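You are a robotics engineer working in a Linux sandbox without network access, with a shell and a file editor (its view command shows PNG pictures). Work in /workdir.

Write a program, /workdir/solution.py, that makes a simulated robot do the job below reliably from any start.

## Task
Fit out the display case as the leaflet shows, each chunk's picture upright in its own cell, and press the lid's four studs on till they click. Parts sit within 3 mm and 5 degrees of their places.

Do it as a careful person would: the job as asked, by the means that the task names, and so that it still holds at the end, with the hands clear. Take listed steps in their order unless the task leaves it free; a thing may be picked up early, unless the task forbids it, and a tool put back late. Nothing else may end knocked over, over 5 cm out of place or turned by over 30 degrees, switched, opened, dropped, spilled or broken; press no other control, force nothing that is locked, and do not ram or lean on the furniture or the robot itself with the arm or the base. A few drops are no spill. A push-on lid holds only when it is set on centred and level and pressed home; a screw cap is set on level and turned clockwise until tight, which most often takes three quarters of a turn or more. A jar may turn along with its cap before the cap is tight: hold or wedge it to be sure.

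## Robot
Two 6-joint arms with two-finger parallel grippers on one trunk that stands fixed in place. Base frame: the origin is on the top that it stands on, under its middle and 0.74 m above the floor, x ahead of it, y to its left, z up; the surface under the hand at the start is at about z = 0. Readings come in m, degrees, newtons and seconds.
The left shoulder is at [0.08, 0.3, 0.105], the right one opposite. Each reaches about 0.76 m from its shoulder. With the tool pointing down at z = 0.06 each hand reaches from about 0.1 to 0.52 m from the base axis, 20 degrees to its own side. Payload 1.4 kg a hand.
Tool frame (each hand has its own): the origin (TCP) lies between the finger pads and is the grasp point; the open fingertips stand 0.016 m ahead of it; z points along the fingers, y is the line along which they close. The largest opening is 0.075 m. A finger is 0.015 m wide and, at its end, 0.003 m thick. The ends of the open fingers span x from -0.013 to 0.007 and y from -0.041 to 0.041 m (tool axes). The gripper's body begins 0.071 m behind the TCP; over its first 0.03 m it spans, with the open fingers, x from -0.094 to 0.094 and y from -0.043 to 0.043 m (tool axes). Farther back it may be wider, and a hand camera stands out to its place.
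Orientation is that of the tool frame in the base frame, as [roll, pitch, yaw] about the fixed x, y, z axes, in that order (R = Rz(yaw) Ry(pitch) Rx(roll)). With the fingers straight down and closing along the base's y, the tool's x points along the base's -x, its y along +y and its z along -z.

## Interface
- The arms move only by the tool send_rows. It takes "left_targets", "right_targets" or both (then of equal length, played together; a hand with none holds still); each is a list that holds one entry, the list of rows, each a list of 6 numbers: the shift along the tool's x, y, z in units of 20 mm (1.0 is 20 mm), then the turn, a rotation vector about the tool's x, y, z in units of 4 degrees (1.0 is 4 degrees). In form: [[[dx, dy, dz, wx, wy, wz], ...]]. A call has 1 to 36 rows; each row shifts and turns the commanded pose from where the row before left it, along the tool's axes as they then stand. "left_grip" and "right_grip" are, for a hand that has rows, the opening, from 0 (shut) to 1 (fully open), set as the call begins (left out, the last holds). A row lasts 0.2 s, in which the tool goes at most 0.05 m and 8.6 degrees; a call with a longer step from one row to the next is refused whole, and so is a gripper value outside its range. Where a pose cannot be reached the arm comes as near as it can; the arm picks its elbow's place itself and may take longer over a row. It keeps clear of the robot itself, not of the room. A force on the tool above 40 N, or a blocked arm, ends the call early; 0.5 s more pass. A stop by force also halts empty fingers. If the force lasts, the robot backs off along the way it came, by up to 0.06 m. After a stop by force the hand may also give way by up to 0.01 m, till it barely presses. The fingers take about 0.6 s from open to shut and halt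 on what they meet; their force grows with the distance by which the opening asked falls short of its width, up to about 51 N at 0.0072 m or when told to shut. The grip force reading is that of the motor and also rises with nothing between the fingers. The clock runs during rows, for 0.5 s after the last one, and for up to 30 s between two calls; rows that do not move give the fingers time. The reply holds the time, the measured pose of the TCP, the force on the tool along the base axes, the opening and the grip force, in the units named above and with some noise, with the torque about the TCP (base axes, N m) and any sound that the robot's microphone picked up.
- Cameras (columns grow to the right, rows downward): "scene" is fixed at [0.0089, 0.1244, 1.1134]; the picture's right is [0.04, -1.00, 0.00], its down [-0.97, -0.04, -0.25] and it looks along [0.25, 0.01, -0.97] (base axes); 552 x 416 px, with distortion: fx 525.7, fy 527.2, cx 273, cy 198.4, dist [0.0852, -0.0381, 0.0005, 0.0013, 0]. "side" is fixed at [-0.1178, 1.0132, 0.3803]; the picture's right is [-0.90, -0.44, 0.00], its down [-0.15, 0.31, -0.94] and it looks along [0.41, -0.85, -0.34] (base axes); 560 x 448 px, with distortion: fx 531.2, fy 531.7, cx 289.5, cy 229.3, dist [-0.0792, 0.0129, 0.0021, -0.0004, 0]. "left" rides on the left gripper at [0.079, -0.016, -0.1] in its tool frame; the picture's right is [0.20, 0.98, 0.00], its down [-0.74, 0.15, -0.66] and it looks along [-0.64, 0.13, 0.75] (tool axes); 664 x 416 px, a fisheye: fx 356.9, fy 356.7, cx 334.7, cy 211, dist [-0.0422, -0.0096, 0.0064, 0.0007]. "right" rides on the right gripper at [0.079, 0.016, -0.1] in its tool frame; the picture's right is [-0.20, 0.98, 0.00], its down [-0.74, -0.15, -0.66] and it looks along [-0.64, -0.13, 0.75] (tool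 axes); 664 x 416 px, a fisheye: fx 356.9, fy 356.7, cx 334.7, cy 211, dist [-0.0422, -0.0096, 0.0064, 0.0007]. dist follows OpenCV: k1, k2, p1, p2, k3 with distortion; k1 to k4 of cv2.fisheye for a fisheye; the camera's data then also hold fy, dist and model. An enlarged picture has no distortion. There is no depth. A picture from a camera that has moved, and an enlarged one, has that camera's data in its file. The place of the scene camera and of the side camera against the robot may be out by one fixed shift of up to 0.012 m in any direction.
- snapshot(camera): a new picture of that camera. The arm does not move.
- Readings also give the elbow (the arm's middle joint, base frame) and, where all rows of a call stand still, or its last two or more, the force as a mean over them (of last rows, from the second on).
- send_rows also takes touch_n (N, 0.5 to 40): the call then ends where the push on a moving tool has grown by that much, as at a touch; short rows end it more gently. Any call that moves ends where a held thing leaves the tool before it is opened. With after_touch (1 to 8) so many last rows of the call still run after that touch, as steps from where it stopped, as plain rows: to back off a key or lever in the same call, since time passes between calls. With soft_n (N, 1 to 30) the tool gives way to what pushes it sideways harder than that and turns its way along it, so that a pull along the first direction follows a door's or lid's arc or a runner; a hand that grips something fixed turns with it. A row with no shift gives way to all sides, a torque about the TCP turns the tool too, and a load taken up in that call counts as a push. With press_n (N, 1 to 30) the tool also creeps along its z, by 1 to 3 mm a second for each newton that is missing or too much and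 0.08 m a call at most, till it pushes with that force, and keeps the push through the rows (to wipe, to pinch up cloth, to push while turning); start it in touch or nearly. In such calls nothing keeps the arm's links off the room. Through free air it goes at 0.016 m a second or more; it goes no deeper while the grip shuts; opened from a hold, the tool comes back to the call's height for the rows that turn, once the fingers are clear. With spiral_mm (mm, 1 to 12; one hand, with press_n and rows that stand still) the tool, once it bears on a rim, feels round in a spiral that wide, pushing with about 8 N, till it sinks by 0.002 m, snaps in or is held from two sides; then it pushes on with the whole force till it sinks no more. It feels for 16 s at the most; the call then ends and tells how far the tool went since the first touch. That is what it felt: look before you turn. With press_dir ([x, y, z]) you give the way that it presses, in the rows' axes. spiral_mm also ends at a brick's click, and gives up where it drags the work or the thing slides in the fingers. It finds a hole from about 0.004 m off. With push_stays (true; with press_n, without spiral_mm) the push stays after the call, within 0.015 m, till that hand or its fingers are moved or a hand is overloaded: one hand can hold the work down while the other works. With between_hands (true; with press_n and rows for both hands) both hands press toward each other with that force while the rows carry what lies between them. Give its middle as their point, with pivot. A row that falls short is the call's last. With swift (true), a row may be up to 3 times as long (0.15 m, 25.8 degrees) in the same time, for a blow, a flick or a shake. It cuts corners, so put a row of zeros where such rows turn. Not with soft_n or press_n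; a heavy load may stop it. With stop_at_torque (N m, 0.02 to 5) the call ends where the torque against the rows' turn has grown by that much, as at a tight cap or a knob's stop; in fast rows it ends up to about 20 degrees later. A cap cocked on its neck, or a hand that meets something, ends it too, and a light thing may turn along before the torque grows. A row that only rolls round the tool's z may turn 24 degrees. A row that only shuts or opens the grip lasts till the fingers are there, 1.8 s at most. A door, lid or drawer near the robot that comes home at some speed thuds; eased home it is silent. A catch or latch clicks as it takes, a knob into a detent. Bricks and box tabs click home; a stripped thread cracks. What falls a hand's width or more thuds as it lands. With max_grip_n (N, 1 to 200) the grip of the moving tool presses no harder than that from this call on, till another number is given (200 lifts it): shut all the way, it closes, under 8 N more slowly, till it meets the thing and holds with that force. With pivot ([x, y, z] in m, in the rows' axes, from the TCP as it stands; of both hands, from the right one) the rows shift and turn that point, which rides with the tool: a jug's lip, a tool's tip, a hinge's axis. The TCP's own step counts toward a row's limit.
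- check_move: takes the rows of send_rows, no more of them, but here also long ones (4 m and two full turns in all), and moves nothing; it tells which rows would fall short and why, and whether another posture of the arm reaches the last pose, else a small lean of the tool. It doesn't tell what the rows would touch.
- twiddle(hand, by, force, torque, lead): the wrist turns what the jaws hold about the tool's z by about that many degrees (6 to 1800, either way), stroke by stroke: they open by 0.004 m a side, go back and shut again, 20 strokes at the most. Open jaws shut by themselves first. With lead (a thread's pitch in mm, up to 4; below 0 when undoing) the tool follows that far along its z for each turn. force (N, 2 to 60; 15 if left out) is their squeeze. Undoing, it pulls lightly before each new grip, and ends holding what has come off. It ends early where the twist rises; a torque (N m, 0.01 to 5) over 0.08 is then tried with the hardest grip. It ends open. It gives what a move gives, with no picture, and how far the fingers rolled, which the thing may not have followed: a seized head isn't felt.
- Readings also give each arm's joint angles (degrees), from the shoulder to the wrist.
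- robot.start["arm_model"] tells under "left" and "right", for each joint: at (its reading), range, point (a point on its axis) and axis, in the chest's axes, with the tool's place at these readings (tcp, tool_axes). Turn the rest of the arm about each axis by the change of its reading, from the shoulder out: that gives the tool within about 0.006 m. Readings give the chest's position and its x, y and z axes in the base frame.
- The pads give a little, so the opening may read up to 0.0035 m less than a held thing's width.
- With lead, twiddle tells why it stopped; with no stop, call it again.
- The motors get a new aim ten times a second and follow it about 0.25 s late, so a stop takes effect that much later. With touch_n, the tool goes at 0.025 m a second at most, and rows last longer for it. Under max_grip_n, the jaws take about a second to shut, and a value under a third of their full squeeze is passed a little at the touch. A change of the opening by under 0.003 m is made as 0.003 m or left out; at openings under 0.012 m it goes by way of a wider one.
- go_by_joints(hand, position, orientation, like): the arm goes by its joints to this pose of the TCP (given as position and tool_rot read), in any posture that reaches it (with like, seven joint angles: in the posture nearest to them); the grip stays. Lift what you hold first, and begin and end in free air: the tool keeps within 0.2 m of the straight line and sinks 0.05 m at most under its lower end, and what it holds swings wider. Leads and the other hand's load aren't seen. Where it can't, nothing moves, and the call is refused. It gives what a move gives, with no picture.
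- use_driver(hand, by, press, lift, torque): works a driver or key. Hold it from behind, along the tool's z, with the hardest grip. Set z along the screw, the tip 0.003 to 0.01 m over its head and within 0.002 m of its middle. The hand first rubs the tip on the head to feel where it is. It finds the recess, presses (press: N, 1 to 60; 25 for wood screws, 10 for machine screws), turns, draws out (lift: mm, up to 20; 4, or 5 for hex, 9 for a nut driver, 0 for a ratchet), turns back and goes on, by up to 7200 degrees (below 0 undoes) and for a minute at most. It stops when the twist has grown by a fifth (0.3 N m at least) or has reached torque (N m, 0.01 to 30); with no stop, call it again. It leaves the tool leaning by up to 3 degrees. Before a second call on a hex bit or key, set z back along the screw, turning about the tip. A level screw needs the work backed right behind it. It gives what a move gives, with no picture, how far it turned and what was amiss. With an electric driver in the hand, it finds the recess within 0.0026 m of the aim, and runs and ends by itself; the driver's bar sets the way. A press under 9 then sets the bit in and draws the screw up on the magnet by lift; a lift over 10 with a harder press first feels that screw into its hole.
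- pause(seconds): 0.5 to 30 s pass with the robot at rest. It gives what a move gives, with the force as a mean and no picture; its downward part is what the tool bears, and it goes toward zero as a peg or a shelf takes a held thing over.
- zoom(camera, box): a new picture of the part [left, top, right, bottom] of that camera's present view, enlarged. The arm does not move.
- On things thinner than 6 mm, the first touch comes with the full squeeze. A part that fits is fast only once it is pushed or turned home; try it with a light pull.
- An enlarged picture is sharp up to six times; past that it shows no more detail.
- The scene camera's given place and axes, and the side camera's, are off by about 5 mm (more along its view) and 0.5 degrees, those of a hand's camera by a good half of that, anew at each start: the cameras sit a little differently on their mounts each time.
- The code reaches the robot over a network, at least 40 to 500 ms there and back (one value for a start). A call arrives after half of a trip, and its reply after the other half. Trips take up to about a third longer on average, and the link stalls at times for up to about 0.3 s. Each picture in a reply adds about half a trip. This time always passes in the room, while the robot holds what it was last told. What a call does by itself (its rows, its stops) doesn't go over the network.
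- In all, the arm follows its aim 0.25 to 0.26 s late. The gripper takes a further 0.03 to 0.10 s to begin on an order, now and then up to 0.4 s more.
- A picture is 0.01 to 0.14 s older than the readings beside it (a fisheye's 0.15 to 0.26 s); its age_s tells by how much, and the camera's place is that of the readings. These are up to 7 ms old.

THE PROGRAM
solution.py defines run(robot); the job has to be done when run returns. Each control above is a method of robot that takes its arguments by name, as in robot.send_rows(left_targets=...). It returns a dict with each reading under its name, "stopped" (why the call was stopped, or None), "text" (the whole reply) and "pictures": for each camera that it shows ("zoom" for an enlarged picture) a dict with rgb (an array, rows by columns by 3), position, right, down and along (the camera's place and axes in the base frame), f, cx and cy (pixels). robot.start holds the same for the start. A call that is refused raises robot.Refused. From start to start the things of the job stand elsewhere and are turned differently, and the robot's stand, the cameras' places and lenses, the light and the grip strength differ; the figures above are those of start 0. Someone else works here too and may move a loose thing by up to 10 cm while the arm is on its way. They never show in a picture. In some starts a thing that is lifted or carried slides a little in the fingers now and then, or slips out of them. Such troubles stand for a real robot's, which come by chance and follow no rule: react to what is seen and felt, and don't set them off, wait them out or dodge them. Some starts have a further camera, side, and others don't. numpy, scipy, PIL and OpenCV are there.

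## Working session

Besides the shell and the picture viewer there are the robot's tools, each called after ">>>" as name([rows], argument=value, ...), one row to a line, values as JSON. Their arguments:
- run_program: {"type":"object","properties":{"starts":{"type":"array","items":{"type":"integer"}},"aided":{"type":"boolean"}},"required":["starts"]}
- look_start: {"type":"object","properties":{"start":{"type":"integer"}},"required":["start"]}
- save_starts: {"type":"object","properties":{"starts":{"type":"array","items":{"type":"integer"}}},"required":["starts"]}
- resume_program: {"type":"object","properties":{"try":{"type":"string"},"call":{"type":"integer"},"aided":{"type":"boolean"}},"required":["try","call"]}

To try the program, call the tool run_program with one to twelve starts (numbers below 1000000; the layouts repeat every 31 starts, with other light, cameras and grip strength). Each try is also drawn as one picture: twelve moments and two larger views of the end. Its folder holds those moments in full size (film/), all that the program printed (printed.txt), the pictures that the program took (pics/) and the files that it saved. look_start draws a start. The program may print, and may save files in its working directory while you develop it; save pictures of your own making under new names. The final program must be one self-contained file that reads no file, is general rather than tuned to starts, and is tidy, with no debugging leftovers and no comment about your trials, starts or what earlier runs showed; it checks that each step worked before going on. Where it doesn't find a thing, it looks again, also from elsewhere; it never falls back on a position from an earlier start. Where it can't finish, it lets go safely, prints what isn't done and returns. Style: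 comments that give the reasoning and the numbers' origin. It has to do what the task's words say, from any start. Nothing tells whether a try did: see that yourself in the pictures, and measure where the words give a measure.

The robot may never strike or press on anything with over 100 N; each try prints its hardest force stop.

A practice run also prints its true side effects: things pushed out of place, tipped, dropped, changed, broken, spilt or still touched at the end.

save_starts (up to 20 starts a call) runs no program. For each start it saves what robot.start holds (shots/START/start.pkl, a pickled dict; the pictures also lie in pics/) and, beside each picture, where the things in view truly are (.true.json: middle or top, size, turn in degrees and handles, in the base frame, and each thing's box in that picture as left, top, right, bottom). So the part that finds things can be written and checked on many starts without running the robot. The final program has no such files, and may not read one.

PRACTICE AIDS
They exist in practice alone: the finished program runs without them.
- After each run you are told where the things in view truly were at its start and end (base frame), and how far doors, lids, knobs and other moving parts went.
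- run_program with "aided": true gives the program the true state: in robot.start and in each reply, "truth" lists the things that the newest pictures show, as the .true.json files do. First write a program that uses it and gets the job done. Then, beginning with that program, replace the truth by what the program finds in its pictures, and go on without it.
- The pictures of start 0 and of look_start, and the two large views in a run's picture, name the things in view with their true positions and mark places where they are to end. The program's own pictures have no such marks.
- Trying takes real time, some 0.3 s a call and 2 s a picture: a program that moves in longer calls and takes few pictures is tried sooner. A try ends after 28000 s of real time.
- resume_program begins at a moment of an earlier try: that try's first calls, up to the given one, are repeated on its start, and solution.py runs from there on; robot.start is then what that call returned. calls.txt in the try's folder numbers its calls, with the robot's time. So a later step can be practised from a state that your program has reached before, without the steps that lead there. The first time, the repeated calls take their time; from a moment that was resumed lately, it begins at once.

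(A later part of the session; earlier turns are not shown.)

```bash
cd /workdir && cat src/40_models.py src/80_parts.py src/60_belief.py
```

```text
# ---------------------------------------------------------------- the things of the job
# Sizes are measured from enlarged pictures. Each thing's origin lies under its middle.
# The case's x runs along its length, and its nameplate faces -y.

RIM, FLOOR, PIN_TOP = 35.5 * MM, 7.5 * MM, 47 * MM
PINS = rectangle(139.5 * MM, 65.5 * MM, RIM)
CELL_PITCH, ROW_PITCH = 68 * MM, 62 * MM
DIVIDER_HEIGHT, CHUNK_HEIGHT, LID_THICKNESS = 28 * MM, 19 * MM, 3 * MM
RACK_SEATS = [pose((0, -32 * MM * k, 4.5 * MM)) for k in range(4)]      # the long divider's first


def box(x, y, z):
    """Corners of a block given in millimetres."""
    return block(x, y, z) * MM


def circle(radius, z, n=24):
    angles = np.arange(n) * 2 * np.pi / n
    return np.c_[radius * np.cos(angles), radius * np.sin(angles), np.full(n, z)]


def with_dividers(pieces, edges, dividers):
    """One shape of these pieces and edges and of the dividers, as (shape, seat) pairs, that stand in them."""
    return Shape(pieces + [(carry(seat, shape.corners), PINE) for shape, seat in dividers],
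                 edges + [np.c_[carry(seat, shape.edges[:, :3]), shape.edges[:, 3:] @ seat[:3, :3].T] for shape, seat in dividers])


def case_shape(dividers):
    pieces = [(box((-146, 146), (59 * s, 72 * s), (0, 35.5)), WALNUT) for s in (-1, 1)]
    pieces += [(box((133 * s, 146 * s), (-72, 72), (0, 35.5)), WALNUT) for s in (-1, 1)]
    pieces += [(box((-133, 133), (-59, 59), (0, 7.5)), FELT)]
    pieces += [(box((-1.1, 1.1), (-1.1, 1.1), (0, 11)) + pin, HIDING) for pin in PINS]
    outlines = [(0.146, 0.072, RIM), (0.146, 0.072, 0), (0.1331, 0.0591, RIM), (0.1331, 0.0591, FLOOR)]
    return with_dividers(pieces, [loop(rectangle(*sizes)) for sizes in outlines], dividers)


def divider_shape(*ends):
    """A slat whose top edge runs between these pairs of ends (mm), with notches from one pair to the next."""
    foot = rectangle(ends[-1] * MM, 3 * MM, 0)
    tops = [(rectangle((b - a) / 2, 3, 0) + [(a + b) / 2, 0, 0]) * MM + DIVIDER_HEIGHT * UP for a, b in zip(ends[::2], ends[1::2])]
    edges = [line(corner, corner + DIVIDER_HEIGHT * UP, 2 * MM) for corner in foot]
    edges += [line(corners[k - 1], corners[k], 3 * MM if k % 2 else 1.2 * MM) for corners in [foot] + tops for k in range(4)]
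    pieces = [np.vstack([top, top * [1, 1, 0]]) for top in tops] + [np.vstack([foot, foot + DIVIDER_HEIGHT / 2 * UP])]
    return Shape([(points, PINE) for points in pieces], edges)


def rack_shape(dividers):
    foot = rectangle(0.055, 0.062, 0) - [0, 0.048, 0]
    top = foot + UP * 0.012
    return with_dividers([(np.vstack([foot, top]), BEECH)], [loop(foot), loop(top)], dividers)


class Turned(Shape):
    """A brass part that is round about its z, from (radius, height) pairs in millimetres."""

    def __init__(self, profile):
        rings = [circle(r * MM, z * MM) for r, z in profile]
        super().__init__([(np.vstack(rings), BRASS)], [loop(corners)[::2] for corners in rings[1:]], berth=3 * MM)

    def outline(self, picture, T, others):
        uv = picture.project(carry(T, self.corners))
        around = cv2.convexHull(uv.astype(np.float32), returnPoints=False).ravel()
        edges = loop(self.corners[around], 1.5 * MM)
        X, at, normal = edge_pixels(picture, T, edges)
        normal *= np.sign(((at - uv.mean(0)) * normal).sum(1, keepdims=True))
        distance, behind, _ = cast(others, picture.rays(at + 1.5 * normal))
        keep = picture.inside(at) & (distance > np.linalg.norm(X, axis=1) - 3 * MM) & (behind != HIDING)
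        keep &= ~behind_sheet(others, X)
        found = edges[keep, :3], normal[keep], 0.7 * (TINTS[behind[keep]] - TINTS[BRASS])      # its rim mirrors what is around
        # In a close-up, the rings where its slope changes show well inside that outline.
        X, at, normal = edge_pixels(picture, T, self.edges)
        keep = np.array([cv2.pointPolygonTest(np.float32(uv[around]), point, True) > 14 for point in at.tolist()])
        keep &= picture.inside(at) & (cast([(self, T)] + list(others), unit(X))[0] > np.linalg.norm(X, axis=1) - 0.5 * MM)
        return tuple(map(np.vstack, zip(found, (self.edges[keep, :3], normal[keep], 0 * X[keep]))))


class Lid(Shape):
    """The clear sheet with its knob. The sheet hides nothing; it makes what lies behind it paler and bluer."""

    HAZE = np.array([0.06, 0.15, 0.10])

    def __init__(self):
        self.knob = Turned([(8, 3), (10.8, 11), (10.8, 23)])
        super().__init__([(box((-149, 149), (-75, 75), (0, 3)), MAT), (box((-9, 9), (-9, 9), (3, 23)), BRASS)],
                         [loop(rectangle(0.149, 0.075, LID_THICKNESS))])

    def cast(self, T, rays):
        return self.knob.cast(T, rays)

    def outline(self, picture, T, others):
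        edges, outward = self.edges.copy(), np.cross(self.edges[:, 3:], UP)
        edges[((inverse(T)[:3, 3] - edges[:, :3]) * outward).sum(1) > 0, 2] = 0     # near sides end at their foot
        X, uv, normal = edge_pixels(picture, T, edges)
        out = picture.project(carry(T, edges[:, :3] + MM * outward)) - uv
        normal *= -np.sign((out * normal).sum(1, keepdims=True))
        distance, behind, _ = cast([(self, T)] + list(others), unit(X))
        keep = picture.inside(uv) & (distance > np.linalg.norm(X, axis=1)) & (behind == MAT)
        for side in -4, 4:
            keep &= cast(others, picture.rays(uv + side * normal))[1] == MAT
        sheet = edges[keep, :3], normal[keep], np.tile(self.HAZE, (keep.sum(), 1))
        return tuple(map(np.vstack, zip(sheet, self.knob.outline(picture, T, others))))


def ring(n, radii):
    angles, r = np.arange(n) * 2 * np.pi / n, np.resize(radii, n)
    return np.c_[r * np.sin(angles), 1.8 + r * np.cos(angles)]


def mirrored(half):
    return np.vstack([half, np.array(half)[::-1] * [-1, 1]])


# Each chunk's paint and the outline of its symbol (mm; +y is up in its picture), in the
# leaflet's order: back row from left to right, then front row, as seen from the nameplate.
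CHUNKS = {
    "red": ((185, 45, 35), mirrored([(0, 6.2), (1.3, 9.1), (5, 10.3), (8.4, 8.8), (9.9, 5.4), (8.3, 1.6),
                                     (1.7, -4.4), (0, -7)])),
    "yellow": ((205, 160, 28), ring(22, [9.4, 6])),
    "blue": ((40, 72, 140), mirrored([(0, 8.1), (2.5, 1.2), (3.9, 1.2), (6.3, 8.7), (8.4, 2.2), (9.7, 0.4),
                                      (9.6, -4.5)])),
    "pink": ((225, 125, 145), ring(32, [8.6])),
    "green": ((42, 103, 42), ring(50, [9.7, 9.4, 8.8, 7.7, 6.4, 5, 6.4, 7.7, 8.8, 9.4])),
    "black": ((52, 43, 42), [(3.9, 11), (-6.5, 0.4), (-0.6, 0.2), (-3.5, -7.5), (6.8, 3.8), (1.1, 4)]),
    "orange": ((190, 90, 22), mirrored([(0, 11.4), (8, 2.4), (3.2, 2.6), (3.5, -7.3)])),
    "purple": ((100, 45, 118), ring(10, [9.7, 4.4])),
}


class Chunk(Shape):
    """A lump of stone. Its outline is irregular, so it is known by the picture on its flat top."""

    HALF, FINE = 15, 10         # the drawing reaches 15 mm each way, with 10 pixels to the millimetre
    smear = 0.1

    def __init__(self, colour):
        super().__init__([(np.vstack([circle(MM, z, 12) * [18, 16, 1] for z in (0, CHUNK_HEIGHT)]), HIDING)],
                         berth=3 * MM)
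        self.colour, (paint, symbol) = colour, CHUNKS[colour]
        white, dark, n = (210, 185, 165), (42, 34, 30), 2 * self.HALF * self.FINE
        image = np.full((n, n, 3), paint, np.uint8)

        def draw(points, fill, pen):
            corners = [np.int32((np.array(points) * self.FINE + n / 2 - 0.5) * 16)]
            cv2.fillPoly(image, corners, fill, cv2.LINE_AA, 4)
            if pen:
                cv2.polylines(image, corners, True, dark, pen, cv2.LINE_AA, 4)

        draw(symbol, white, 8)
        if colour in ("yellow", "green"):
            draw(ring(24, 3.2), CHUNKS["orange" if colour == "yellow" else "yellow"][0], 8)
        if colour == "pink":
            for end in ring(8, 8.6)[[0, 3, 4, 5]]:
                draw([end, (0, 1.8)], dark, 11)
        draw(rectangle(7, 0.7, 0)[:, :2] - [0, 10.6], dark if colour in ("yellow", "pink", "orange") else white, 0)
        self.image = image.astype(np.float32)

    def drawing(self, xy, blur):
        """The picture's log colours at points of the top, as a camera sees them that blurs by so much."""
        image = np.log(cv2.GaussianBlur(self.image, (0, 0), blur / MM * self.FINE) + 10)
        at = ((xy[..., :2] / MM + self.HALF) * self.FINE - 0.5).astype(np.float32)
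        return cv2.remap(image, at.reshape(len(at), -1, 2), None, cv2.INTER_LINEAR,
                         borderMode=cv2.BORDER_REPLICATE).reshape(xy.shape[:-1] + (3,))

    def blur_in(self, picture, T):
        return 0.35 * MM + 0.9 * length(T[:3, 3]) / picture.focal[0]

    def search(self, picture, T, reach, turns):
        """The pose in the plane of T, within reach of it and at one of these turns, that matches best."""
        pitch, half = 0.7 * MM, 17
        view = level_grid(half + int(reach / pitch) + 1, pitch, CHUNK_HEIGHT)
        seen = unshaded(np.log(picture.sample(picture.project(carry(T, view))) + 10))
        drawn = self.drawing(level_grid(half, pitch, 0) @ about(2, turns)[:, None], self.blur_in(picture, T))
        scores = np.array([cv2.matchTemplate(seen, unshaded(one), cv2.TM_CCOEFF_NORMED) for one in drawn])
        k, row, column = np.unravel_index(scores.argmax(), scores.shape)
        return T @ standing(*view[row + half, column + half, :2], turns[k]), scores.max()

    def fit(self, picture, guess, cov, others):
        """Gauss-Newton on the colours of the top, allowing for the light's colour and for soft shadows."""
        prior = np.linalg.inv(cov)
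        X = level_grid(26, 0.5 * MM, CHUNK_HEIGHT).reshape(-1, 3)
        X = X[np.hypot(X[:, 0], X[:, 1]) < 13.5 * MM]
        sd = np.sqrt(np.diag(cov))
        steps = min(int(3 * sd[5] / (6 * DEG)) + 1, 30)
        T, _ = self.search(picture, guess, min(3 * length(sd[:3]), 0.05), np.arange(-steps, steps + 1) * 6 * DEG)
        there = carry(T, X)
        shows = picture.inside(picture.project(there))
        shows &= cast(others(T), unit(there))[0] > np.linalg.norm(there, axis=1)
        pixels = len(np.unique(picture.project(there[shows]).round(), axis=0))
        if shows.mean() < 0.45 or pixels < 150:     # with less, too many things look alike
            return Fit(guess, cov)
        X = X[shows]
        drawn = self.drawing(X, self.blur_in(picture, T))
        shade = np.linalg.qr(np.array([X[:, 0] ** i * X[:, 1] ** j for i in range(4) for j in range(4 - i)]).T)[0]
        colours, image = np.linalg.qr(np.c_[shade, drawn])[0], np.log(picture.rgb + 10)
        for _ in range(10):
            seen = picture.sample(picture.project(carry(T, X)), image)
            slope = np.stack([picture.sample(picture.project(carry(T, X + e)), image) -
                              picture.sample(picture.project(carry(T, X - e)), image) for e in 0.2 * MM * np.eye(3)], 2)
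            J = np.concatenate([slope, np.cross(X[:, None], slope)], 2).reshape(len(X), 18) / (0.4 * MM)
            J = (J - colours @ (colours.T @ J)).reshape(-1, 6)
            miss = (seen - colours @ (colours.T @ seen)).ravel()
            # Chips in the paint count little; about 60 neighbouring values share one error.
            Jw = J / (60 * (miss.var() + 0.3 * miss ** 2) + 1e-6)[:, None]
            information = Jw.T @ J
            T = T @ nudge(-np.linalg.solve(information + prior, Jw.T @ miss + prior @ as_six(inverse(guess) @ T)))
        alike = np.dot(*(unit((v - shade @ (shade.T @ v)).ravel()) for v in (seen, drawn)))
        return Fit(T, np.linalg.inv(information + prior), information,
                   (information + prior) @ as_six(inverse(guess) @ T), max(alike, 0) ** 2, len(X))


def unshaded(image):
    return image - cv2.GaussianBlur(image.mean(2), (0, 0), 4, borderType=cv2.BORDER_REPLICATE)[..., None]


def level_grid(half, pitch, z):
    steps = np.arange(-half, half + 1) * pitch
    return np.stack(np.broadcast_arrays(steps[None], steps[:, None], z), -1)


LID = Lid()
LONG_DIVIDER, SHORT_DIVIDER = divider_shape(-137.5, -71.4, -64.6, -3.4, 3.4, 64.6, 71.4, 137.5), divider_shape(-63.5, 63.5)
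STUD, PIN = Turned([(8, 0), (8, 13), (5, 16)]), Turned([(2.5, 0), (2.5, 10), (1.7, 11.5)])
# The leaflet is a tent 0.42 m wide whose 0.3 m face leans back at 59 degrees; origin mid-foot, facing -x.
LEAFLET = Shape([(np.array([[x, y, z] for y in (-0.21, 0.21) for x, z in ((0, 0), (0.155, 0.257), (0.2, 0))]), PAPER)],
                [line((0, -0.21, 0), (0, 0.21, 0))] + [line((0, y, 0), (0.062, y, 0.103)) for y in (-0.21, 0.21)],
                berth=6 * MM)


# ---------------------------------------------------------------- the parts and the ways to hold them

CARRY_HEIGHT = 0.105        # of the tool: a held part then passes 2 cm or more over the case and its lid
HALF_TURN = standing(0, 0, np.pi)


def grip_set(yaws, tilts, tip_height, contact=(-0.5, 10.5), along=0.0):
    """Tool poses in a part's frame, and a cost for each. The hand only ever tilts about the line along
    which it closes, so the pads stay upright. The pads' point contact (x, z in mm) lies over the part's
    middle, or that far from it toward the camera; the fingers' lowest corner is at tip_height."""
    grips, costs = [], []
    for (yaw, cost), tilt in itertools.product(yaws, tilts):
        R = about(1, np.pi - tilt * DEG)
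        lowest = min((R @ [x, 0, 15.5])[2] for x in (FINGER_EDGE, -5.5))
        place = np.array([-along - (R @ [contact[0], 0, contact[1]])[0], 0, tip_height - lowest]) * MM
        grips.append(standing(0, 0, yaw * DEG) @ pose(place, R))
        costs.append(cost + (tilt / 22) ** 2)
    return np.array(grips), np.array(costs)


def over(T, rise):
    """Where the tool waits before it goes to T: straight up by rise, then back along its own axis."""
    back = np.maximum(CARRY_HEIGHT - T[..., 2, 3] - rise, 0.015)
    result = T.copy()
    result[..., :3, 3] += rise * UP - back[..., None] * T[..., :3, 2]
    return result


class Part(Thing):
    """A thing to be fitted. seats are its allowed poses on its site, the case or a pin; width is what the fingers close on,
    opening what they come with; depth is how far it goes straight down into its seat."""

    symmetric, gives, tolerance = True, (1.0, 0.7, 0.7, 1.0), np.array([6, 6, 9]) * MM

    def __init__(self, name, shape, site, seat):
        super().__init__(site.belief, name, shape)
        self.site, self.seat, self.fitted, self.clicked = site, seat, False, False

    @property
    def seats(self):
        return [self.seat, self.seat @ HALF_TURN][:1 + self.symmetric]

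    def settle_in(self, planned):
        """Closing fingers draw a part to their middle and may turn it a little."""
        self.local = shifted(self.local, [0, -self.local[1, 3], 0])
        self.loosen(self.gives[0] * MM, np.array(self.gives[1:]) * DEG)


class Divider(Part):
    width, opening, depth, enough = (3 * MM, 8 * MM), 0.02, 0.036, 0.45

    def settle_in(self, planned):
        super().settle_in(planned)
        self.assume(planned, [0.1, 0.3 * MM, 0.1], [0.5 * DEG, 1.0, 0.3 * DEG])     # its faces lie on the pads


class LongDivider(Divider):
    # Held between the middle notch and the next.
    grips, costs = grip_set([(0, 0), (180, 0)], range(-10, 31, 5), 12, along=-18)


class ShortDivider(Divider):
    # Held off its middle, so that the fingers end up beside the long divider.
    grips, costs = grip_set([(0, 0), (180, 0)], range(-10, 31, 5), 14, along=27)


class ChunkPart(Part):
    level, reach, pitch, enough, symmetric = 0.01, 0.027, 3 * MM, 0.45, False
    width, opening, depth, gives = (0.025, 0.039), 0.052, 0.036, (1.5, 1.5, 1.5, 7.0)
    tolerance = np.array([1.9, 1.9, 5]) * MM
    # Its flattest sides are those above and below the picture.
    grips, costs = grip_set([(0, 0), (180, 0), (90, 0.5), (270, 0.5)], range(-20, 36, 5), 4, contact=(-2.5, 8))

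    def guesses(self, picture, area):
        return [standing(*picture.on_level(uv, CHUNK_HEIGHT)[:2], yaw)
                for _, colour, uv, yaw in chunks_in(picture, *area.ravel()) if colour == self.shape.colour]


class LidPart(Part):
    stencil, level, reach, pitch, enough = staticmethod(brass_stencil), 0.0135, 0.024, 2 * MM, 0.4
    width, opening, depth = (0.017, 0.024), 0.04, 0.03
    grips, costs = grip_set([(yaw, 0) for yaw in range(0, 360, 30)], range(-10, 41, 5), 7)

    def guesses(self, picture, area):
        for knob in super().guesses(picture, area):
            yaw, haze = lid_yaw(picture, knob[:3, 3])
            if haze > 0.2:
                yield knob @ standing(0, 0, yaw)


class Stud(Part):
    stencil, level, reach, pitch, enough = staticmethod(brass_stencil), 0.008, 0.024, 2 * MM, 0.45
    width, opening, depth = (0.012, 0.018), 0.032, 0.02
    grips, costs = grip_set([(yaw, 0) for yaw in range(0, 360, 15)], range(-25, 46, 5), 4)

    @property
    def seats(self):
        return [self.seat @ standing(0, 0, yaw * DEG) for yaw in range(0, 360, 15)]


# ---------------------------------------------------------------- what is believed about the room

class Belief:
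    """One Kalman filter over all that is uncertain: the cameras' seats, the errors of the arms'
    readings and the things' poses. A picture of one thing so improves the aim at all others.
    It also serves as the room's own frame."""

    def __init__(self):
        self.cov, self.members = np.zeros((0, 0)), []

    def admit(self, member, cov):
        member.span = slice(len(self.cov), len(self.cov) + len(cov))
        self.cov = np.pad(self.cov, (0, len(cov)))
        self.members.append(member)
        self.loosen(member, cov)

    def loosen(self, member, cov, keep=1.0):
        """Keep that share of what was known of a member, and add this much uncertainty."""
        keep = np.ones(len(cov)) * keep
        self.cov[member.span] *= keep[:, None]
        self.cov[:, member.span] *= keep
        self.cov[member.span, member.span] += cov

    def locate(self):
        return np.eye(4), np.zeros((6, len(self.cov)))

    def between(self, a, b):
        """Pose of b in the frame of a, and how it changes with the filter's state."""
        (A, Ja), (B, Jb) = a.locate(), b.locate()
        G = inverse(A) @ B
        return G, Jb - adjoint(inverse(G)) @ Ja

    def surprise(self, J, fit, floor):
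        """By how many standard deviations a fit would shift the belief."""
        own = J @ self.cov @ J.T
        pull = np.linalg.solve(np.eye(6) + fit.information @ (own + floor), fit.pull)
        return np.sqrt(abs(pull @ own @ pull))

    def learn(self, J, fit, floor):
        """Take in a fit; floor is the error that the models and lenses leave however good it looks."""
        damping = np.linalg.inv(np.eye(6) + fit.information @ (J @ self.cov @ J.T + floor))
        gain = self.cov @ J.T @ damping
        change = gain @ fit.pull
        self.cov = self.cov - gain @ fit.information @ J @ self.cov
        self.cov = (self.cov + self.cov.T) / 2
        for member in self.members:
            member.correct(change[member.span])


class Frame:
    """A roughly known pose that rides on a parent: the room, a hand or another thing."""

    def __init__(self, belief, parent, local, cov):
        self.belief, self.parent, self.local = belief, parent, local
        belief.admit(self, cov)

    @property
    def T(self):
        return self.locate()[0]

    def locate(self):
        T, J = self.parent.locate()
        J = adjoint(inverse(self.local)) @ J
        J[:, self.span] += np.eye(6)
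        return T @ self.local, J

    def correct(self, change):
        self.local = self.local @ nudge(change)

    def loosen(self, shift, angle):
        self.belief.loosen(self, spread(shift, angle))

    def assume(self, local, shift, angle):
        """Take it as known, to within so much, that it lies at this pose on its parent."""
        information = np.linalg.inv(spread(shift, angle))
        told = Fit(local, None, information, information @ as_six(inverse(self.local) @ local))
        self.belief.learn(self.belief.between(self.parent, self)[1], told, 0)

    def reset(self, parent, local, cov):
        self.parent, self.local = parent, local
        self.belief.loosen(self, cov, keep=0.0)

    def ride_on(self, parent):
        self.local, J = self.belief.between(parent, self)
        self.parent = parent
        change = np.eye(len(self.belief.cov))
        change[self.span] = J
        self.belief.cov = change @ self.belief.cov @ change.T
```

```bash
cd /workdir && cat src/65_arm.py src/70_room.py
```

```text
# ---------------------------------------------------------------- moving an arm

class Setback(Exception):
    """A step did not go as planned."""


class Arm:
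    """Takes true poses and sends the commands that lead there. The true joint angles are the read
    ones plus a fixed offset, a sag in step with the joint's load, and the gears' play."""

    OFFSET_SD = np.array([1.2, 1.2, 1.2, 1.5, 2.0, 2.0]) * DEG
    SAG, SAG_SD = np.array([0, 0.04, 0.3, 0.6, 0.5, 0]) * DEG, np.array([0, 0.08, 0.15, 0.3, 0.4, 0]) * DEG   # per N m
    PLAY_SD = np.array([0.12, 0.05, 0.06, 0.12, 0.16, 0.13]) * DEG
    ROW = np.repeat([0.02, 4 * DEG], 3)         # the units of send_rows

    def __init__(self, robot, side, belief):
        self.robot, self.side, self.belief = robot, side, belief
        self.error = np.array([np.zeros(6), self.SAG, np.zeros(6)])
        belief.admit(self, np.diag(np.r_[self.OFFSET_SD, self.SAG_SD, self.PLAY_SD] ** 2))
        self.camera = Frame(belief, self, MOUNTS[side], spread([1.5 * MM, 1.5 * MM, 4 * MM], 0.35 * DEG))
        self.q, self.load, self.clicks = None, None, 0
        self.take(robot.start)
        self.command = self.reading

    def take(self, reply):
        roll, pitch, yaw = np.array(reply[self.side + "_tool_rot"]) * DEG
        self.reading = pose(reply[self.side + "_position"], about(2, yaw) @ about(1, pitch) @ about(0, roll))
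        self.gap, self.reply = reply[self.side + "_finger_gap"], reply
        self.clicks += "snap" in str(reply.get("heard")) or "click" in str(reply.get("heard"))
        q = joints_for(self.side, self.reading, beyond=1.0)
        if self.q is not None:      # a joint that moves by more than its play may come to rest anywhere in it
            moved = np.abs(q - self.q)
            keep = np.exp(-0.02 - moved / (0.5 * DEG))
            self.error[2] *= keep
            drift = (0.08 * DEG) ** 2 * moved
            self.belief.loosen(self, np.diag(np.r_[drift, np.zeros(6), (1 - keep ** 2) * self.PLAY_SD ** 2]),
                               np.r_[np.ones(12), keep])
        self.q = q

    def loosen(self, angle):
        self.belief.loosen(self, np.diag(np.r_[np.full(6, angle ** 2), np.zeros(12)]))

    def loads(self, q):
        """Gravity's torque on each joint, less that of a middling posture; the masses are rough guesses."""
        near = q + np.vstack([np.zeros(6), 1e-5 * np.eye(6)])
        height = skeleton(self.side, near)[..., 2] @ [0.65, 1.1, 0.9, 0.4]
        height += tool_pose(self.side, near)[:, 2] @ [-0.0445, 0, -0.09, 1]
        return 9.81 * (height[0] - height[1:]) / 1e-5 - [0, 7.4, 5.6, 0, 0, 0]

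    def misreading(self, q):
        return self.error[0] + self.error[1] * self.loads(q) + self.error[2]

    @property
    def joints(self):
        return self.q + self.misreading(self.q)

    @property
    def T(self):
        return tool_pose(self.side, self.joints)

    def locate(self):
        T, *near = tool_pose(self.side, self.joints + np.vstack([np.zeros(6), 1e-4 * np.eye(6)]))
        each = np.array([as_six(inverse(T) @ N) for N in near]).T / 1e-4
        J = np.zeros((6, len(self.belief.cov)))
        J[:, self.span] = np.c_[each, each * self.loads(self.q), each]
        return T, J

    def correct(self, change):
        self.error += change.reshape(3, 6)

    def strain(self, T):
        """How near to its limits the arm is at these poses; infinite where it cannot get there."""
        q = joints_for(self.side, T) - self.error[0]
        spare = np.minimum(q - LOWEST, HIGHEST - q).min(-1)
        slack = (UPPER_ARM + FOREARM) * (1 - np.cos((q[..., 2] - FOREARM_BEND) / 2))
        cost = np.maximum(1.2 - spare / (9 * DEG), 0) ** 2 + np.maximum(2 - slack / 0.016, 0) ** 2
        return np.where((spare > DEG) & (slack > 3 * MM), cost, np.inf)

    def solids(self, q=None):
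        """The arm as (shape, pose) pairs, to tell what it hides and what it stands in the way of."""
        q = self.joints if q is None else q
        cube = block((-1, 1), (-1, 1), (-1, 1)) @ about(2, -q[0])
        lumps = [centre + cube * radius for centre, radius in zip(*limb_balls(self.side, q))]
        limbs = [[BASES[self.side] + 0.04 * cube, lumps[2]], lumps[3:7], lumps[6:]]
        return [(Shape([(np.vstack(limb), HIDING) for limb in limbs]), np.eye(4)),
                (hand_shape(round(self.gap, 3)), tool_pose(self.side, q))]

    def send(self, commands, gap=None, **options):
        """Run through these commanded poses, one row each. Tells why the robot stopped early, if it did."""
        if gap is not None:
            options[self.side + "_grip"] = float(np.clip(gap / WIDEST, 0, 1))
        for first in range(0, len(commands), 36):
            rows = []
            for T in commands[first:first + 36]:
                rows.append((as_six(inverse(self.command) @ T) / self.ROW).tolist())
                self.command = T
            self.take(self.robot.send_rows(**{self.side + "_targets": [rows]}, **options))
            trace("send", self.side, len(rows), options, self.reply)
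            if self.reply["stopped"] or "press_n" in options:
                self.command = self.reading
                return self.reply["stopped"]
        return None

    def commands_along(self, path, step, rest=2):
        """Rows along a fine path of true joint angles, easing in and out, with some still rows at the end."""
        poses = tool_pose(self.side, np.array([q - self.misreading(q) for q in path]))
        lag = apart(poses[0], self.command)
        changes = np.array([apart(A, B) for A, B in zip(poses, poses[1:])])
        effort = np.maximum(np.linalg.norm(changes[:, :3], axis=1) / step, np.linalg.norm(changes[:, 3:], axis=1) / (7 * DEG))
        effort = np.r_[0, np.cumsum(effort + 1e-9)]
        count = int(effort[-1] + 2.0)
        pace = np.minimum(np.minimum(np.arange(count) + 1, count - np.arange(count)), 2.5)
        commands = []
        for done in np.cumsum(pace) / pace.sum():
            at = np.interp(done * effort[-1], effort, np.arange(len(poses)))
            k = min(int(at), len(changes) - 1)
            commands.append(advanced(poses[k], (at - k) * changes[k] + (1 - done) * lag))
        return commands + commands[-1:] * rest

    def straight(self, *goals):
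        """Joint angles along straight lines of the tool through these poses."""
        corners = [self.T, *goals]
        poses = [advanced(A, share * apart(A, B)) for A, B in zip(corners, goals) for share in np.linspace(0, 1, 6)]
        if np.isnan(joints_for(self.side, goals[-1])).any():
            raise Setback("out of reach")
        return joints_for(self.side, np.array(poses), beyond=1.0)

    def follow(self, path, step=0.04, gap=None, free=True):
        """Go along a path that should meet nothing; free: it ends touching nothing, too."""
        stopped = self.send(self.commands_along(path, step), gap)
        short = length(apart(self.reading, self.command)[:3])
        if free or short > 0.02:
            self.command = self.reading         # from here on, steps count from where the arm came to rest
        if stopped or short > 0.02:
            raise Setback(f"the {self.side} arm was held up")

    def move(self, *goals, step=0.015, gap=None, free=True):
        self.follow(self.straight(*goals), step, gap, free)

    def settle(self, goal, gap=None):
        """Go to a nearby pose exactly. Friction leaves a joint up to a third of a degree off its
        command; a shiver that dies away brings it to the middle of that band."""
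        commands = self.commands_along(self.straight(goal), 0.015, rest=0)
        q = joints_for(self.side, commands[-1])
        swing = np.linspace(0.6, 0.1, 10) * (-1) ** np.arange(10) * DEG
        shiver = tool_pose(self.side, q + np.outer(swing, [1, 0.7, -1, 1, 1, 1]))
        if self.send(commands + list(shiver) + commands[-1:] * 2, gap):
            raise Setback(f"the {self.side} arm was held up")
        self.command = self.reading

    def grip(self, gap, **options):
        self.send([self.command] * 5, gap, **options)


# ---------------------------------------------------------------- the room: looking, and keeping clear

class Thing(Frame):
    """A thing on the table. How it is searched for: stencil, the height and reach of that, the grid's
    pitch, the turns to try, and the share of its outline that must show for it to count as seen."""

    stencil, level, reach, pitch, yaws, enough = None, 0.0, 0.2, 5 * MM, (0.0,), 0.55
    vague = 1.2         # how far off the stencil's best place may be, in pitches
    least = 20          # with fewer edge points, a find may be a stretch of some other thing

    def __init__(self, belief, name, shape):
        super().__init__(belief, belief, np.eye(4), np.eye(6))
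        self.name, self.shape, self.known = name, shape, False

    def stand(self, T, shift, angle):
        """Believe it to stand flat on the table at about T."""
        self.reset(self.belief, standing(*T[:2, 3], yaw_of(T)), spread([shift, shift, 0.2 * MM], [0.001, 0.001, angle]))

    def guesses(self, picture, area):
        return sweep(picture, self.stencil, self.level, self.reach, self.pitch, self.yaws, area)


class Case(Thing):
    stencil, level, yaws, least = staticmethod(case_stencil), RIM, np.arange(0, 180, 4) * DEG, 120
    enough = 0.5


class Rack(Thing):
    stencil, level, pitch, yaws, enough = staticmethod(rack_stencil), 0.0325, 4 * MM, np.arange(0, 360, 5) * DEG, 0.5
    least = 60

    def guesses(self, picture, area):
        """But for the long divider's ends, it looks the same the other way round."""
        for T in super().guesses(picture, area):
            yield from (T, T @ standing(0, RACK_SEATS[3][1, 3], np.pi))


class Pin(Thing):
    least = 10


class Leaflet(Thing):
    stencil, reach, yaws, enough, vague = staticmethod(leaflet_stencil), 0.25, np.arange(-40, 41, 2) * DEG, 0.7, 4

    def guesses(self, picture, area):
        """The foot of the back wall looks much the same, but has no mat beyond its ends."""
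        back = mat_bounds(picture)[1, 0]
        return [T for T in super().guesses(picture, area) if T[0, 3] < back - 0.05]


# The robot's own fixed parts: each arm's foot plate and column, and the camera mast between them.
FIXTURES = [(Shape([(box((-40, 40), (-102, 102), (0, 4)), HIDING),
                    (np.vstack([circle(0.036, z, 12) for z in (0, 0.06)]), HIDING),
                    (np.vstack([circle(0.056, z, 12) for z in (0.06, 0.145)]), HIDING)]), standing(*base[:2]))
            for base in BASES.values()]
FIXTURES += [(Shape([(np.vstack([circle(0.052, z, 12) for z in (0, 0.06)]), HIDING)]), np.eye(4))]
MAST = Shape([(box((-250, 35), (-32, 32), (0, 800)), HIDING)]), np.eye(4)       # it leans back within this
FOLDED = np.array([-55, 146, 25, 0, 0]) * DEG       # all joints but the swing: low and short, so it hides little


def lookouts():
    """Postures from which a hand's camera overlooks the table, either aslant or straight down."""
    postures = []
    for reach in 0.18, 0.27, 0.36:
        q = joints_for("left", pose(BASES["left"] + [reach, 0, 0.03], about(1, np.pi)))
        for swing, wrist in itertools.product(range(-130, 131, 13), [(0, 0), (0, 90), (0, -90), (-30, 90), (30, -90)]):
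            postures.append(np.r_[swing * DEG, q[1:4], np.radians(wrist)])
    return np.array(postures)


LOOKOUTS = lookouts()


class Room:
    def __init__(self, robot):
        self.robot, self.belief = robot, Belief()
        self.arms = [Arm(robot, side, self.belief) for side in BASES]
        self.lenses = {name: Picture(robot.start["pictures"][name], name) for name in ("scene", *BASES)}
        self.cameras = {arm.side: arm.camera for arm in self.arms}
        self.cameras["scene"] = Frame(self.belief, self.belief, self.lenses["scene"].T, spread([0.007, 0.007, 0.01], 0.6 * DEG))
        self.things, self.mat = [], None

    # ---- pictures

    def picture(self, camera, box=None):
        if box is None:
            result = Picture(self.robot.snapshot(camera=camera)["pictures"][camera], camera)
        else:
            result = Picture(self.robot.zoom(camera=camera, box=[int(v) for v in box])["pictures"]["zoom"], camera)
        result.T = self.cameras[camera].T
        trace("picture", result)
        return result

    def close_up(self, camera, points):
        """A picture enlarged to these points of the room, as far as they are in view."""
        lens = self.lenses[camera]
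        uv = lens.project(carry(inverse(self.cameras[camera].T), points))
        size = np.array([lens.width, lens.height])
        low, high = np.clip(uv.min(0) - 12, 0, size), np.clip(uv.max(0) + 12, 0, size)
        return self.picture(camera, np.r_[low, high] if (high - low > 20).all() else None)

    def sharp_scene(self):
        whole = self.picture("scene")
        size = np.array([whole.width, whole.height])
        boxes = [np.r_[np.maximum(size * cell // 3 - 6, 0), np.minimum(size * (cell + 1) // 3 + 6, size)]
                 for cell in np.array(list(np.ndindex(3, 3)))]
        return mosaic(whole, [self.picture("scene", box) for box in boxes])

    def calibrate_camera(self, arm):
        """Find how a hand's camera sits from where it sees the open fingers."""
        guess, J = self.belief.between(arm.camera, arm)
        fit = fit_edges(self.lenses[arm.side], FingerOutline(arm.gap), guess, J @ self.belief.cov @ J.T)
        if fit.share > 0.4:
            self.belief.learn(J, fit, spread(0.15 * MM, 0.15 * DEG))

    # ---- measuring and finding

    def solids(self, without=(), arms=()):
        return (FIXTURES + [(thing.shape, thing.T) for thing in self.things if thing.known and thing not in without] +
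                [solid for arm in arms for solid in arm.solids()])

    def hidden(self, camera, points, solids):
        view = inverse(self.cameras[camera].T)
        X = carry(view, points)
        return cast([(shape, view @ T) for shape, T in solids], unit(X))[0] < np.linalg.norm(X, axis=1)

    def hand_of(self, frame):
        while frame is not self.belief and frame not in self.arms:
            frame = frame.parent
        return frame

    def fit(self, thing, picture, cov):
        """Fit a thing about where it is believed to be. What stands or rides with it shifts along with it."""
        view = inverse(self.cameras[picture.camera].T)
        guess = view @ thing.T
        along = [other for other in self.things
                 if other.known and other is not thing and self.hand_of(other) is self.hand_of(thing)]
        fixed = [(shape, view @ T) for shape, T in self.solids(along + [thing], self.arms * picture.shows_arms)]
        along = [(other.shape, inverse(thing.T) @ other.T) for other in along]
        fit = thing.shape.fit(picture, guess, cov + spread(0.05 * MM, 0.02 * DEG),
                              lambda T: fixed + [(shape, T @ offset) for shape, offset in along])
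        trace("fit", thing, [picture], guess, cov, fit, fixed + [(shape, fit.T @ offset) for shape, offset in along])
        return fit

    def doubt(self, thing, fit, picture):
        """The error that a fit has however good it looks. Blur and my sizes misplace an edge a little,
        which in a small thing makes a large error of distance and tilt."""
        eye = inverse(fit.T)[:3, 3] - thing.shape.middle
        share = 0.001 + (0.05 * MM + thing.shape.smear * length(eye) / picture.focal[0]) / thing.shape.high[0]
        return spread(0.1 * MM, share * np.array([2, 2, 0.5])) + np.pad(np.outer(eye, eye) * share ** 2, (0, 3))

    def measure(self, thing, picture, *slacks):
        """Refine a thing's pose from a picture; False if it is not seen. It may have moved by the first slack or,
        if that gives no good fit, by the next; the arm may then also be further off than was thought."""
        camera, tried = self.cameras[picture.camera], []
        _, J = self.belief.between(camera, thing)
        arms = [arm for arm in self.arms if (arm is camera.parent) != (arm is self.hand_of(thing))]
        astray = sum(J[:, arm.span][:, :6] @ J[:, arm.span][:, :6].T for arm in arms)
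        for k, slack in enumerate(slacks):
            fit = self.fit(thing, picture, 2 * J @ self.belief.cov @ J.T + slack + astray * ((0.2 + 0.6 * k) * DEG) ** 2)
            tried.append((fit.share * (fit.count >= thing.least / 2) - 0.07 * k, k, fit))
            if max(tried)[0] > thing.enough + 0.2:
                break
        share, k, fit = max(tried)
        if share < thing.enough:
            return False
        doubt = self.doubt(thing, fit, picture)
        self.belief.loosen(thing, slacks[k])
        for arm, angle in itertools.product(arms, (0.1, 0.2, 0.3, 0.5)):
            if self.belief.surprise(J, fit, doubt) > 3.5:
                trace("surprise", self.belief.surprise(J, fit, doubt))
                arm.loosen(angle * DEG)
        trace("measured", self, thing, camera, fit, doubt)
        self.belief.learn(J, fit, doubt)
        return True

    def find(self, thing, picture, area=TABLE):
        """Search a picture for a thing that stands somewhere on the table."""
        camera, before = self.cameras[picture.camera], (thing.parent, thing.local, self.belief.cov.copy())
        riders = [other for other in self.things if thing in (other, other.parent)]
        others, tried = self.solids(riders, self.arms * picture.shows_arms), []
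        picture.T = camera.T

        def possible(T):
            """On the mat and, if it is small, not just a detail of some other thing."""
            behind = picture.on_level(picture.pixel(carry(T, [thing.shape.middle])), 5 * MM)
            return (((T[:2, 3] > self.mat[0] - 0.03) & (T[:2, 3] < self.mat[1] + 0.03)).all() and
                    (thing.shape.radius > 0.05 or not self.hidden(picture.camera, behind, others)[0]))

        for guess in thing.guesses(picture, area):
            if not possible(guess):
                continue
            thing.stand(guess, 0.1, 1.0)
            G, J = self.belief.between(camera, thing)
            ray = unit(inverse(G)[:3, 3])       # the guess tells the direction in which it lies, and its turn
            told = np.pad(np.eye(3) - np.outer(ray, ray), (0, 3)) / (thing.vague * thing.pitch) ** 2
            told[5, 5] = (3 * DEG) ** -2
            fit = self.fit(thing, picture, np.linalg.inv(np.linalg.inv(J @ self.belief.cov @ J.T) + told))
            tried.append((fit.share * (fit.count >= thing.least) * possible(camera.T @ fit.T), len(tried), guess, J, fit))
            if len(tried) == 6 or (len(tried) % 2 == 0 and max(tried)[0] > thing.enough + 0.15):
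                break
        if not tried or max(tried)[0] < thing.enough:
            thing.parent, thing.local, self.belief.cov = before
            return False
        _, _, guess, J, fit = max(tried)
        thing.stand(guess, 0.1, 1.0)
        self.belief.learn(J, fit, self.doubt(thing, fit, picture))
        thing.known = True
        return True

    # ---- keeping clear

    def clearance(self, arm, q, gap, load=None, without=(), other_arm=True):
        """For each row of joint angles, the least distance of the arm from anything else.
        load is (thing, its pose in the hand); the things in without do not count."""
        balls = hand_balls(arm.side, gap)
        if load:
            thing, held = load
            points = np.vstack([thing.shape.corners[::1 + len(thing.shape.corners) // 24], thing.shape.edges[::5, :3]])
            balls = np.vstack([balls, np.c_[carry(held, points), np.zeros(len(points))]])
            without = [*without, thing]
        T = tool_pose(arm.side, q)
        hand = balls[:, :3] @ T[:, :3, :3].transpose(0, 2, 1) + T[:, None, :3, 3]
        limbs, thickness = limb_balls(arm.side, q)
        points, radii = np.concatenate([hand, limbs[:, 2:]], 1), np.r_[balls[:, 3], thickness[2:]]
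        # The table, and the walls that stand along the mat's far and right edges.
        room = np.minimum(points[..., 2], np.minimum(self.mat[1, 0] - points[..., 0], points[..., 1] - self.mat[0, 1]) - 0.01)
        for shape, place in [MAST] + self.solids(without, [other for other in self.arms if other is not arm and other_arm]):
            room = np.minimum(room, shape.clearance(place, points) - shape.berth)
        own = np.linalg.norm(hand[:, :, None] - limbs[:, None, :4], axis=3) - thickness[:4] - balls[:, 3:]
        return np.minimum((room - radii).min(1), own.min((1, 2)) - 0.01)

    def route(self, arm, goal, gap):
        """A clear path of joint angles: straight if that will do, else by the shortest detour among many tried."""
        load = arm.load and (arm.load, arm.load.local)
        start, rng = arm.joints, np.random.default_rng(0)
        ends = self.clearance(arm, np.array([start, goal]), gap, load)
        lifted = joints_for(arm.side, tool_pose(arm.side, np.array([start, goal])) + pose(0.04 * UP) - np.eye(4))
        routes = [[], list(lifted), [np.r_[start[0], FOLDED]], [np.r_[goal[0], FOLDED]],
                  [np.r_[start[0], FOLDED], np.r_[goal[0], FOLDED]]]
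        for size in np.linspace(0.1, 0.9, 120):
            aside = rng.standard_normal(6) * size * [0.4, 0.6, 0.6, 0.6, 0, 0.6]
            shares = np.sort(rng.random(2))
            routes.append([start + share * (goal - start) + aside for share in shares])
        routes = [np.array([start, *corners, goal]) for corners in routes
                  if all(((q > LOWEST + 0.04) & (q < HIGHEST - 0.04)).all() and q[2] > 0.5 for q in corners)]
        for corners in sorted(routes, key=lambda r: np.linalg.norm(np.diff(r, axis=0), axis=1).sum()):
            path = np.vstack([np.linspace(a, b, int(np.abs(b - a).max() / (3 * DEG)) + 3) for a, b in zip(corners, corners[1:])])
            # Two centimetres of room, but near either end no more than there is at that end.
            from_ends = np.abs(path[:, None] - [start, goal]).max(2)
            needed = np.minimum(0.02, (ends - 2 * MM + 0.03 * from_ends).min(1))
            if (self.clearance(arm, path, gap, load) >= needed).all():
                return path
        raise Setback(f"no clear way for the {arm.side} arm")

    def travel(self, arm, goal, gap=None):
        for other in self.arms:
            if other is not arm and np.abs(other.q[1:] - FOLDED).max() > 0.2:
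                self.park(other)
        arm.follow(self.route(arm, goal, max(arm.gap, gap or 0)), gap=gap)

    def park(self, arm, keep_in_view=None):
        """Fold an arm away, swung to where it hides the fewest of these points from the scene camera."""
        outward = np.sign(BASES[arm.side][1])
        postures = np.array([np.r_[swing * outward * DEG, FOLDED] for swing in (10, 0, -15, 40, -35, 70, 100, 130)])
        room = self.clearance(arm, postures, arm.gap)
        postures = postures[room >= min(0.025, room.max())]
        if keep_in_view is not None:
            postures = sorted(postures, key=lambda q: self.hidden("scene", keep_in_view, arm.solids(q)).sum())
        for posture in postures:
            if np.abs(arm.joints - posture).max() < 0.1:
                return
            with contextlib.suppress(Setback):
                return arm.follow(self.route(arm, posture, arm.gap))
        raise Setback(f"no room to fold the {arm.side} arm")

    def look_from_elsewhere(self, points, facing=None, arms=None):
        """Bring a hand's camera to where it sees most of these points (of faces with these normals).
        Gives its picture and which points it shows; no picture if none can be seen."""
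        views = []
        for arm in arms or self.arms:
            postures = LOOKOUTS[self.clearance(arm, LOOKOUTS, arm.gap, other_arm=False) > 0.025]
            hand = [(hand_shape(WIDEST), inverse(arm.camera.local))]
            for q, T in zip(postures, tool_pose(arm.side, postures) @ arm.camera.local):
                X, toward = carry(inverse(T), points), unit(T[:3, 3] - points)
                distance = np.linalg.norm(X, axis=1)
                square = (toward * (UP if facing is None else facing)).sum(1)
                shows = self.lenses[arm.side].inside(self.lenses[arm.side].project(X), 30) & (square > 0.4) & (distance < 0.42)
                shows[shows] = np.isinf(cast(hand, unit(X[shows]))[0])
                views.append(((shows * (1 + square - distance)).sum(), arm, q, shows))
        for worth, arm, q, shows in sorted(views, key=lambda view: -view[0])[:5]:
            if worth > 0:
                with contextlib.suppress(Setback):
                    self.travel(arm, q, None if arm.load else WIDEST)
                    return self.picture(arm.side), shows
        return None, None

    def overview(self):
        """A sharp picture of the whole table, put together from two postures of the arms so that they hide little."""
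        first = self.sharp_scene()
        if self.mat is None:
            self.mat = mat_bounds(first)
        arms = [solid for arm in self.arms for solid in arm.solids()]
        points, _, shows = from_above(first, 0, 0.02, self.mat)
        unseen = points[shows][self.hidden("scene", points[shows], arms)]
        for arm in self.arms:
            self.park(arm, unseen)
        second = self.sharp_scene()
        pixels = np.stack(np.meshgrid(np.arange(0, first.width, 8), np.arange(0, first.height, 8)), -1)
        ground = first.on_level(pixels.reshape(-1, 2), 0)
        covered = self.hidden("scene", ground, [solid for arm in self.arms for solid in arm.solids()])
        covered = cv2.dilate(np.float32(covered).reshape(pixels.shape[:2]), np.ones((5, 5)))
        covered *= ~self.hidden("scene", ground, arms).reshape(covered.shape)
        blend = cv2.resize(cv2.blur(covered, (3, 3)), (first.width, first.height))[..., None]
        second.rgb, second.shows_arms = second.rgb + blend * (first.rgb - second.rgb), False
        trace("overview", self, second)
        return second
```

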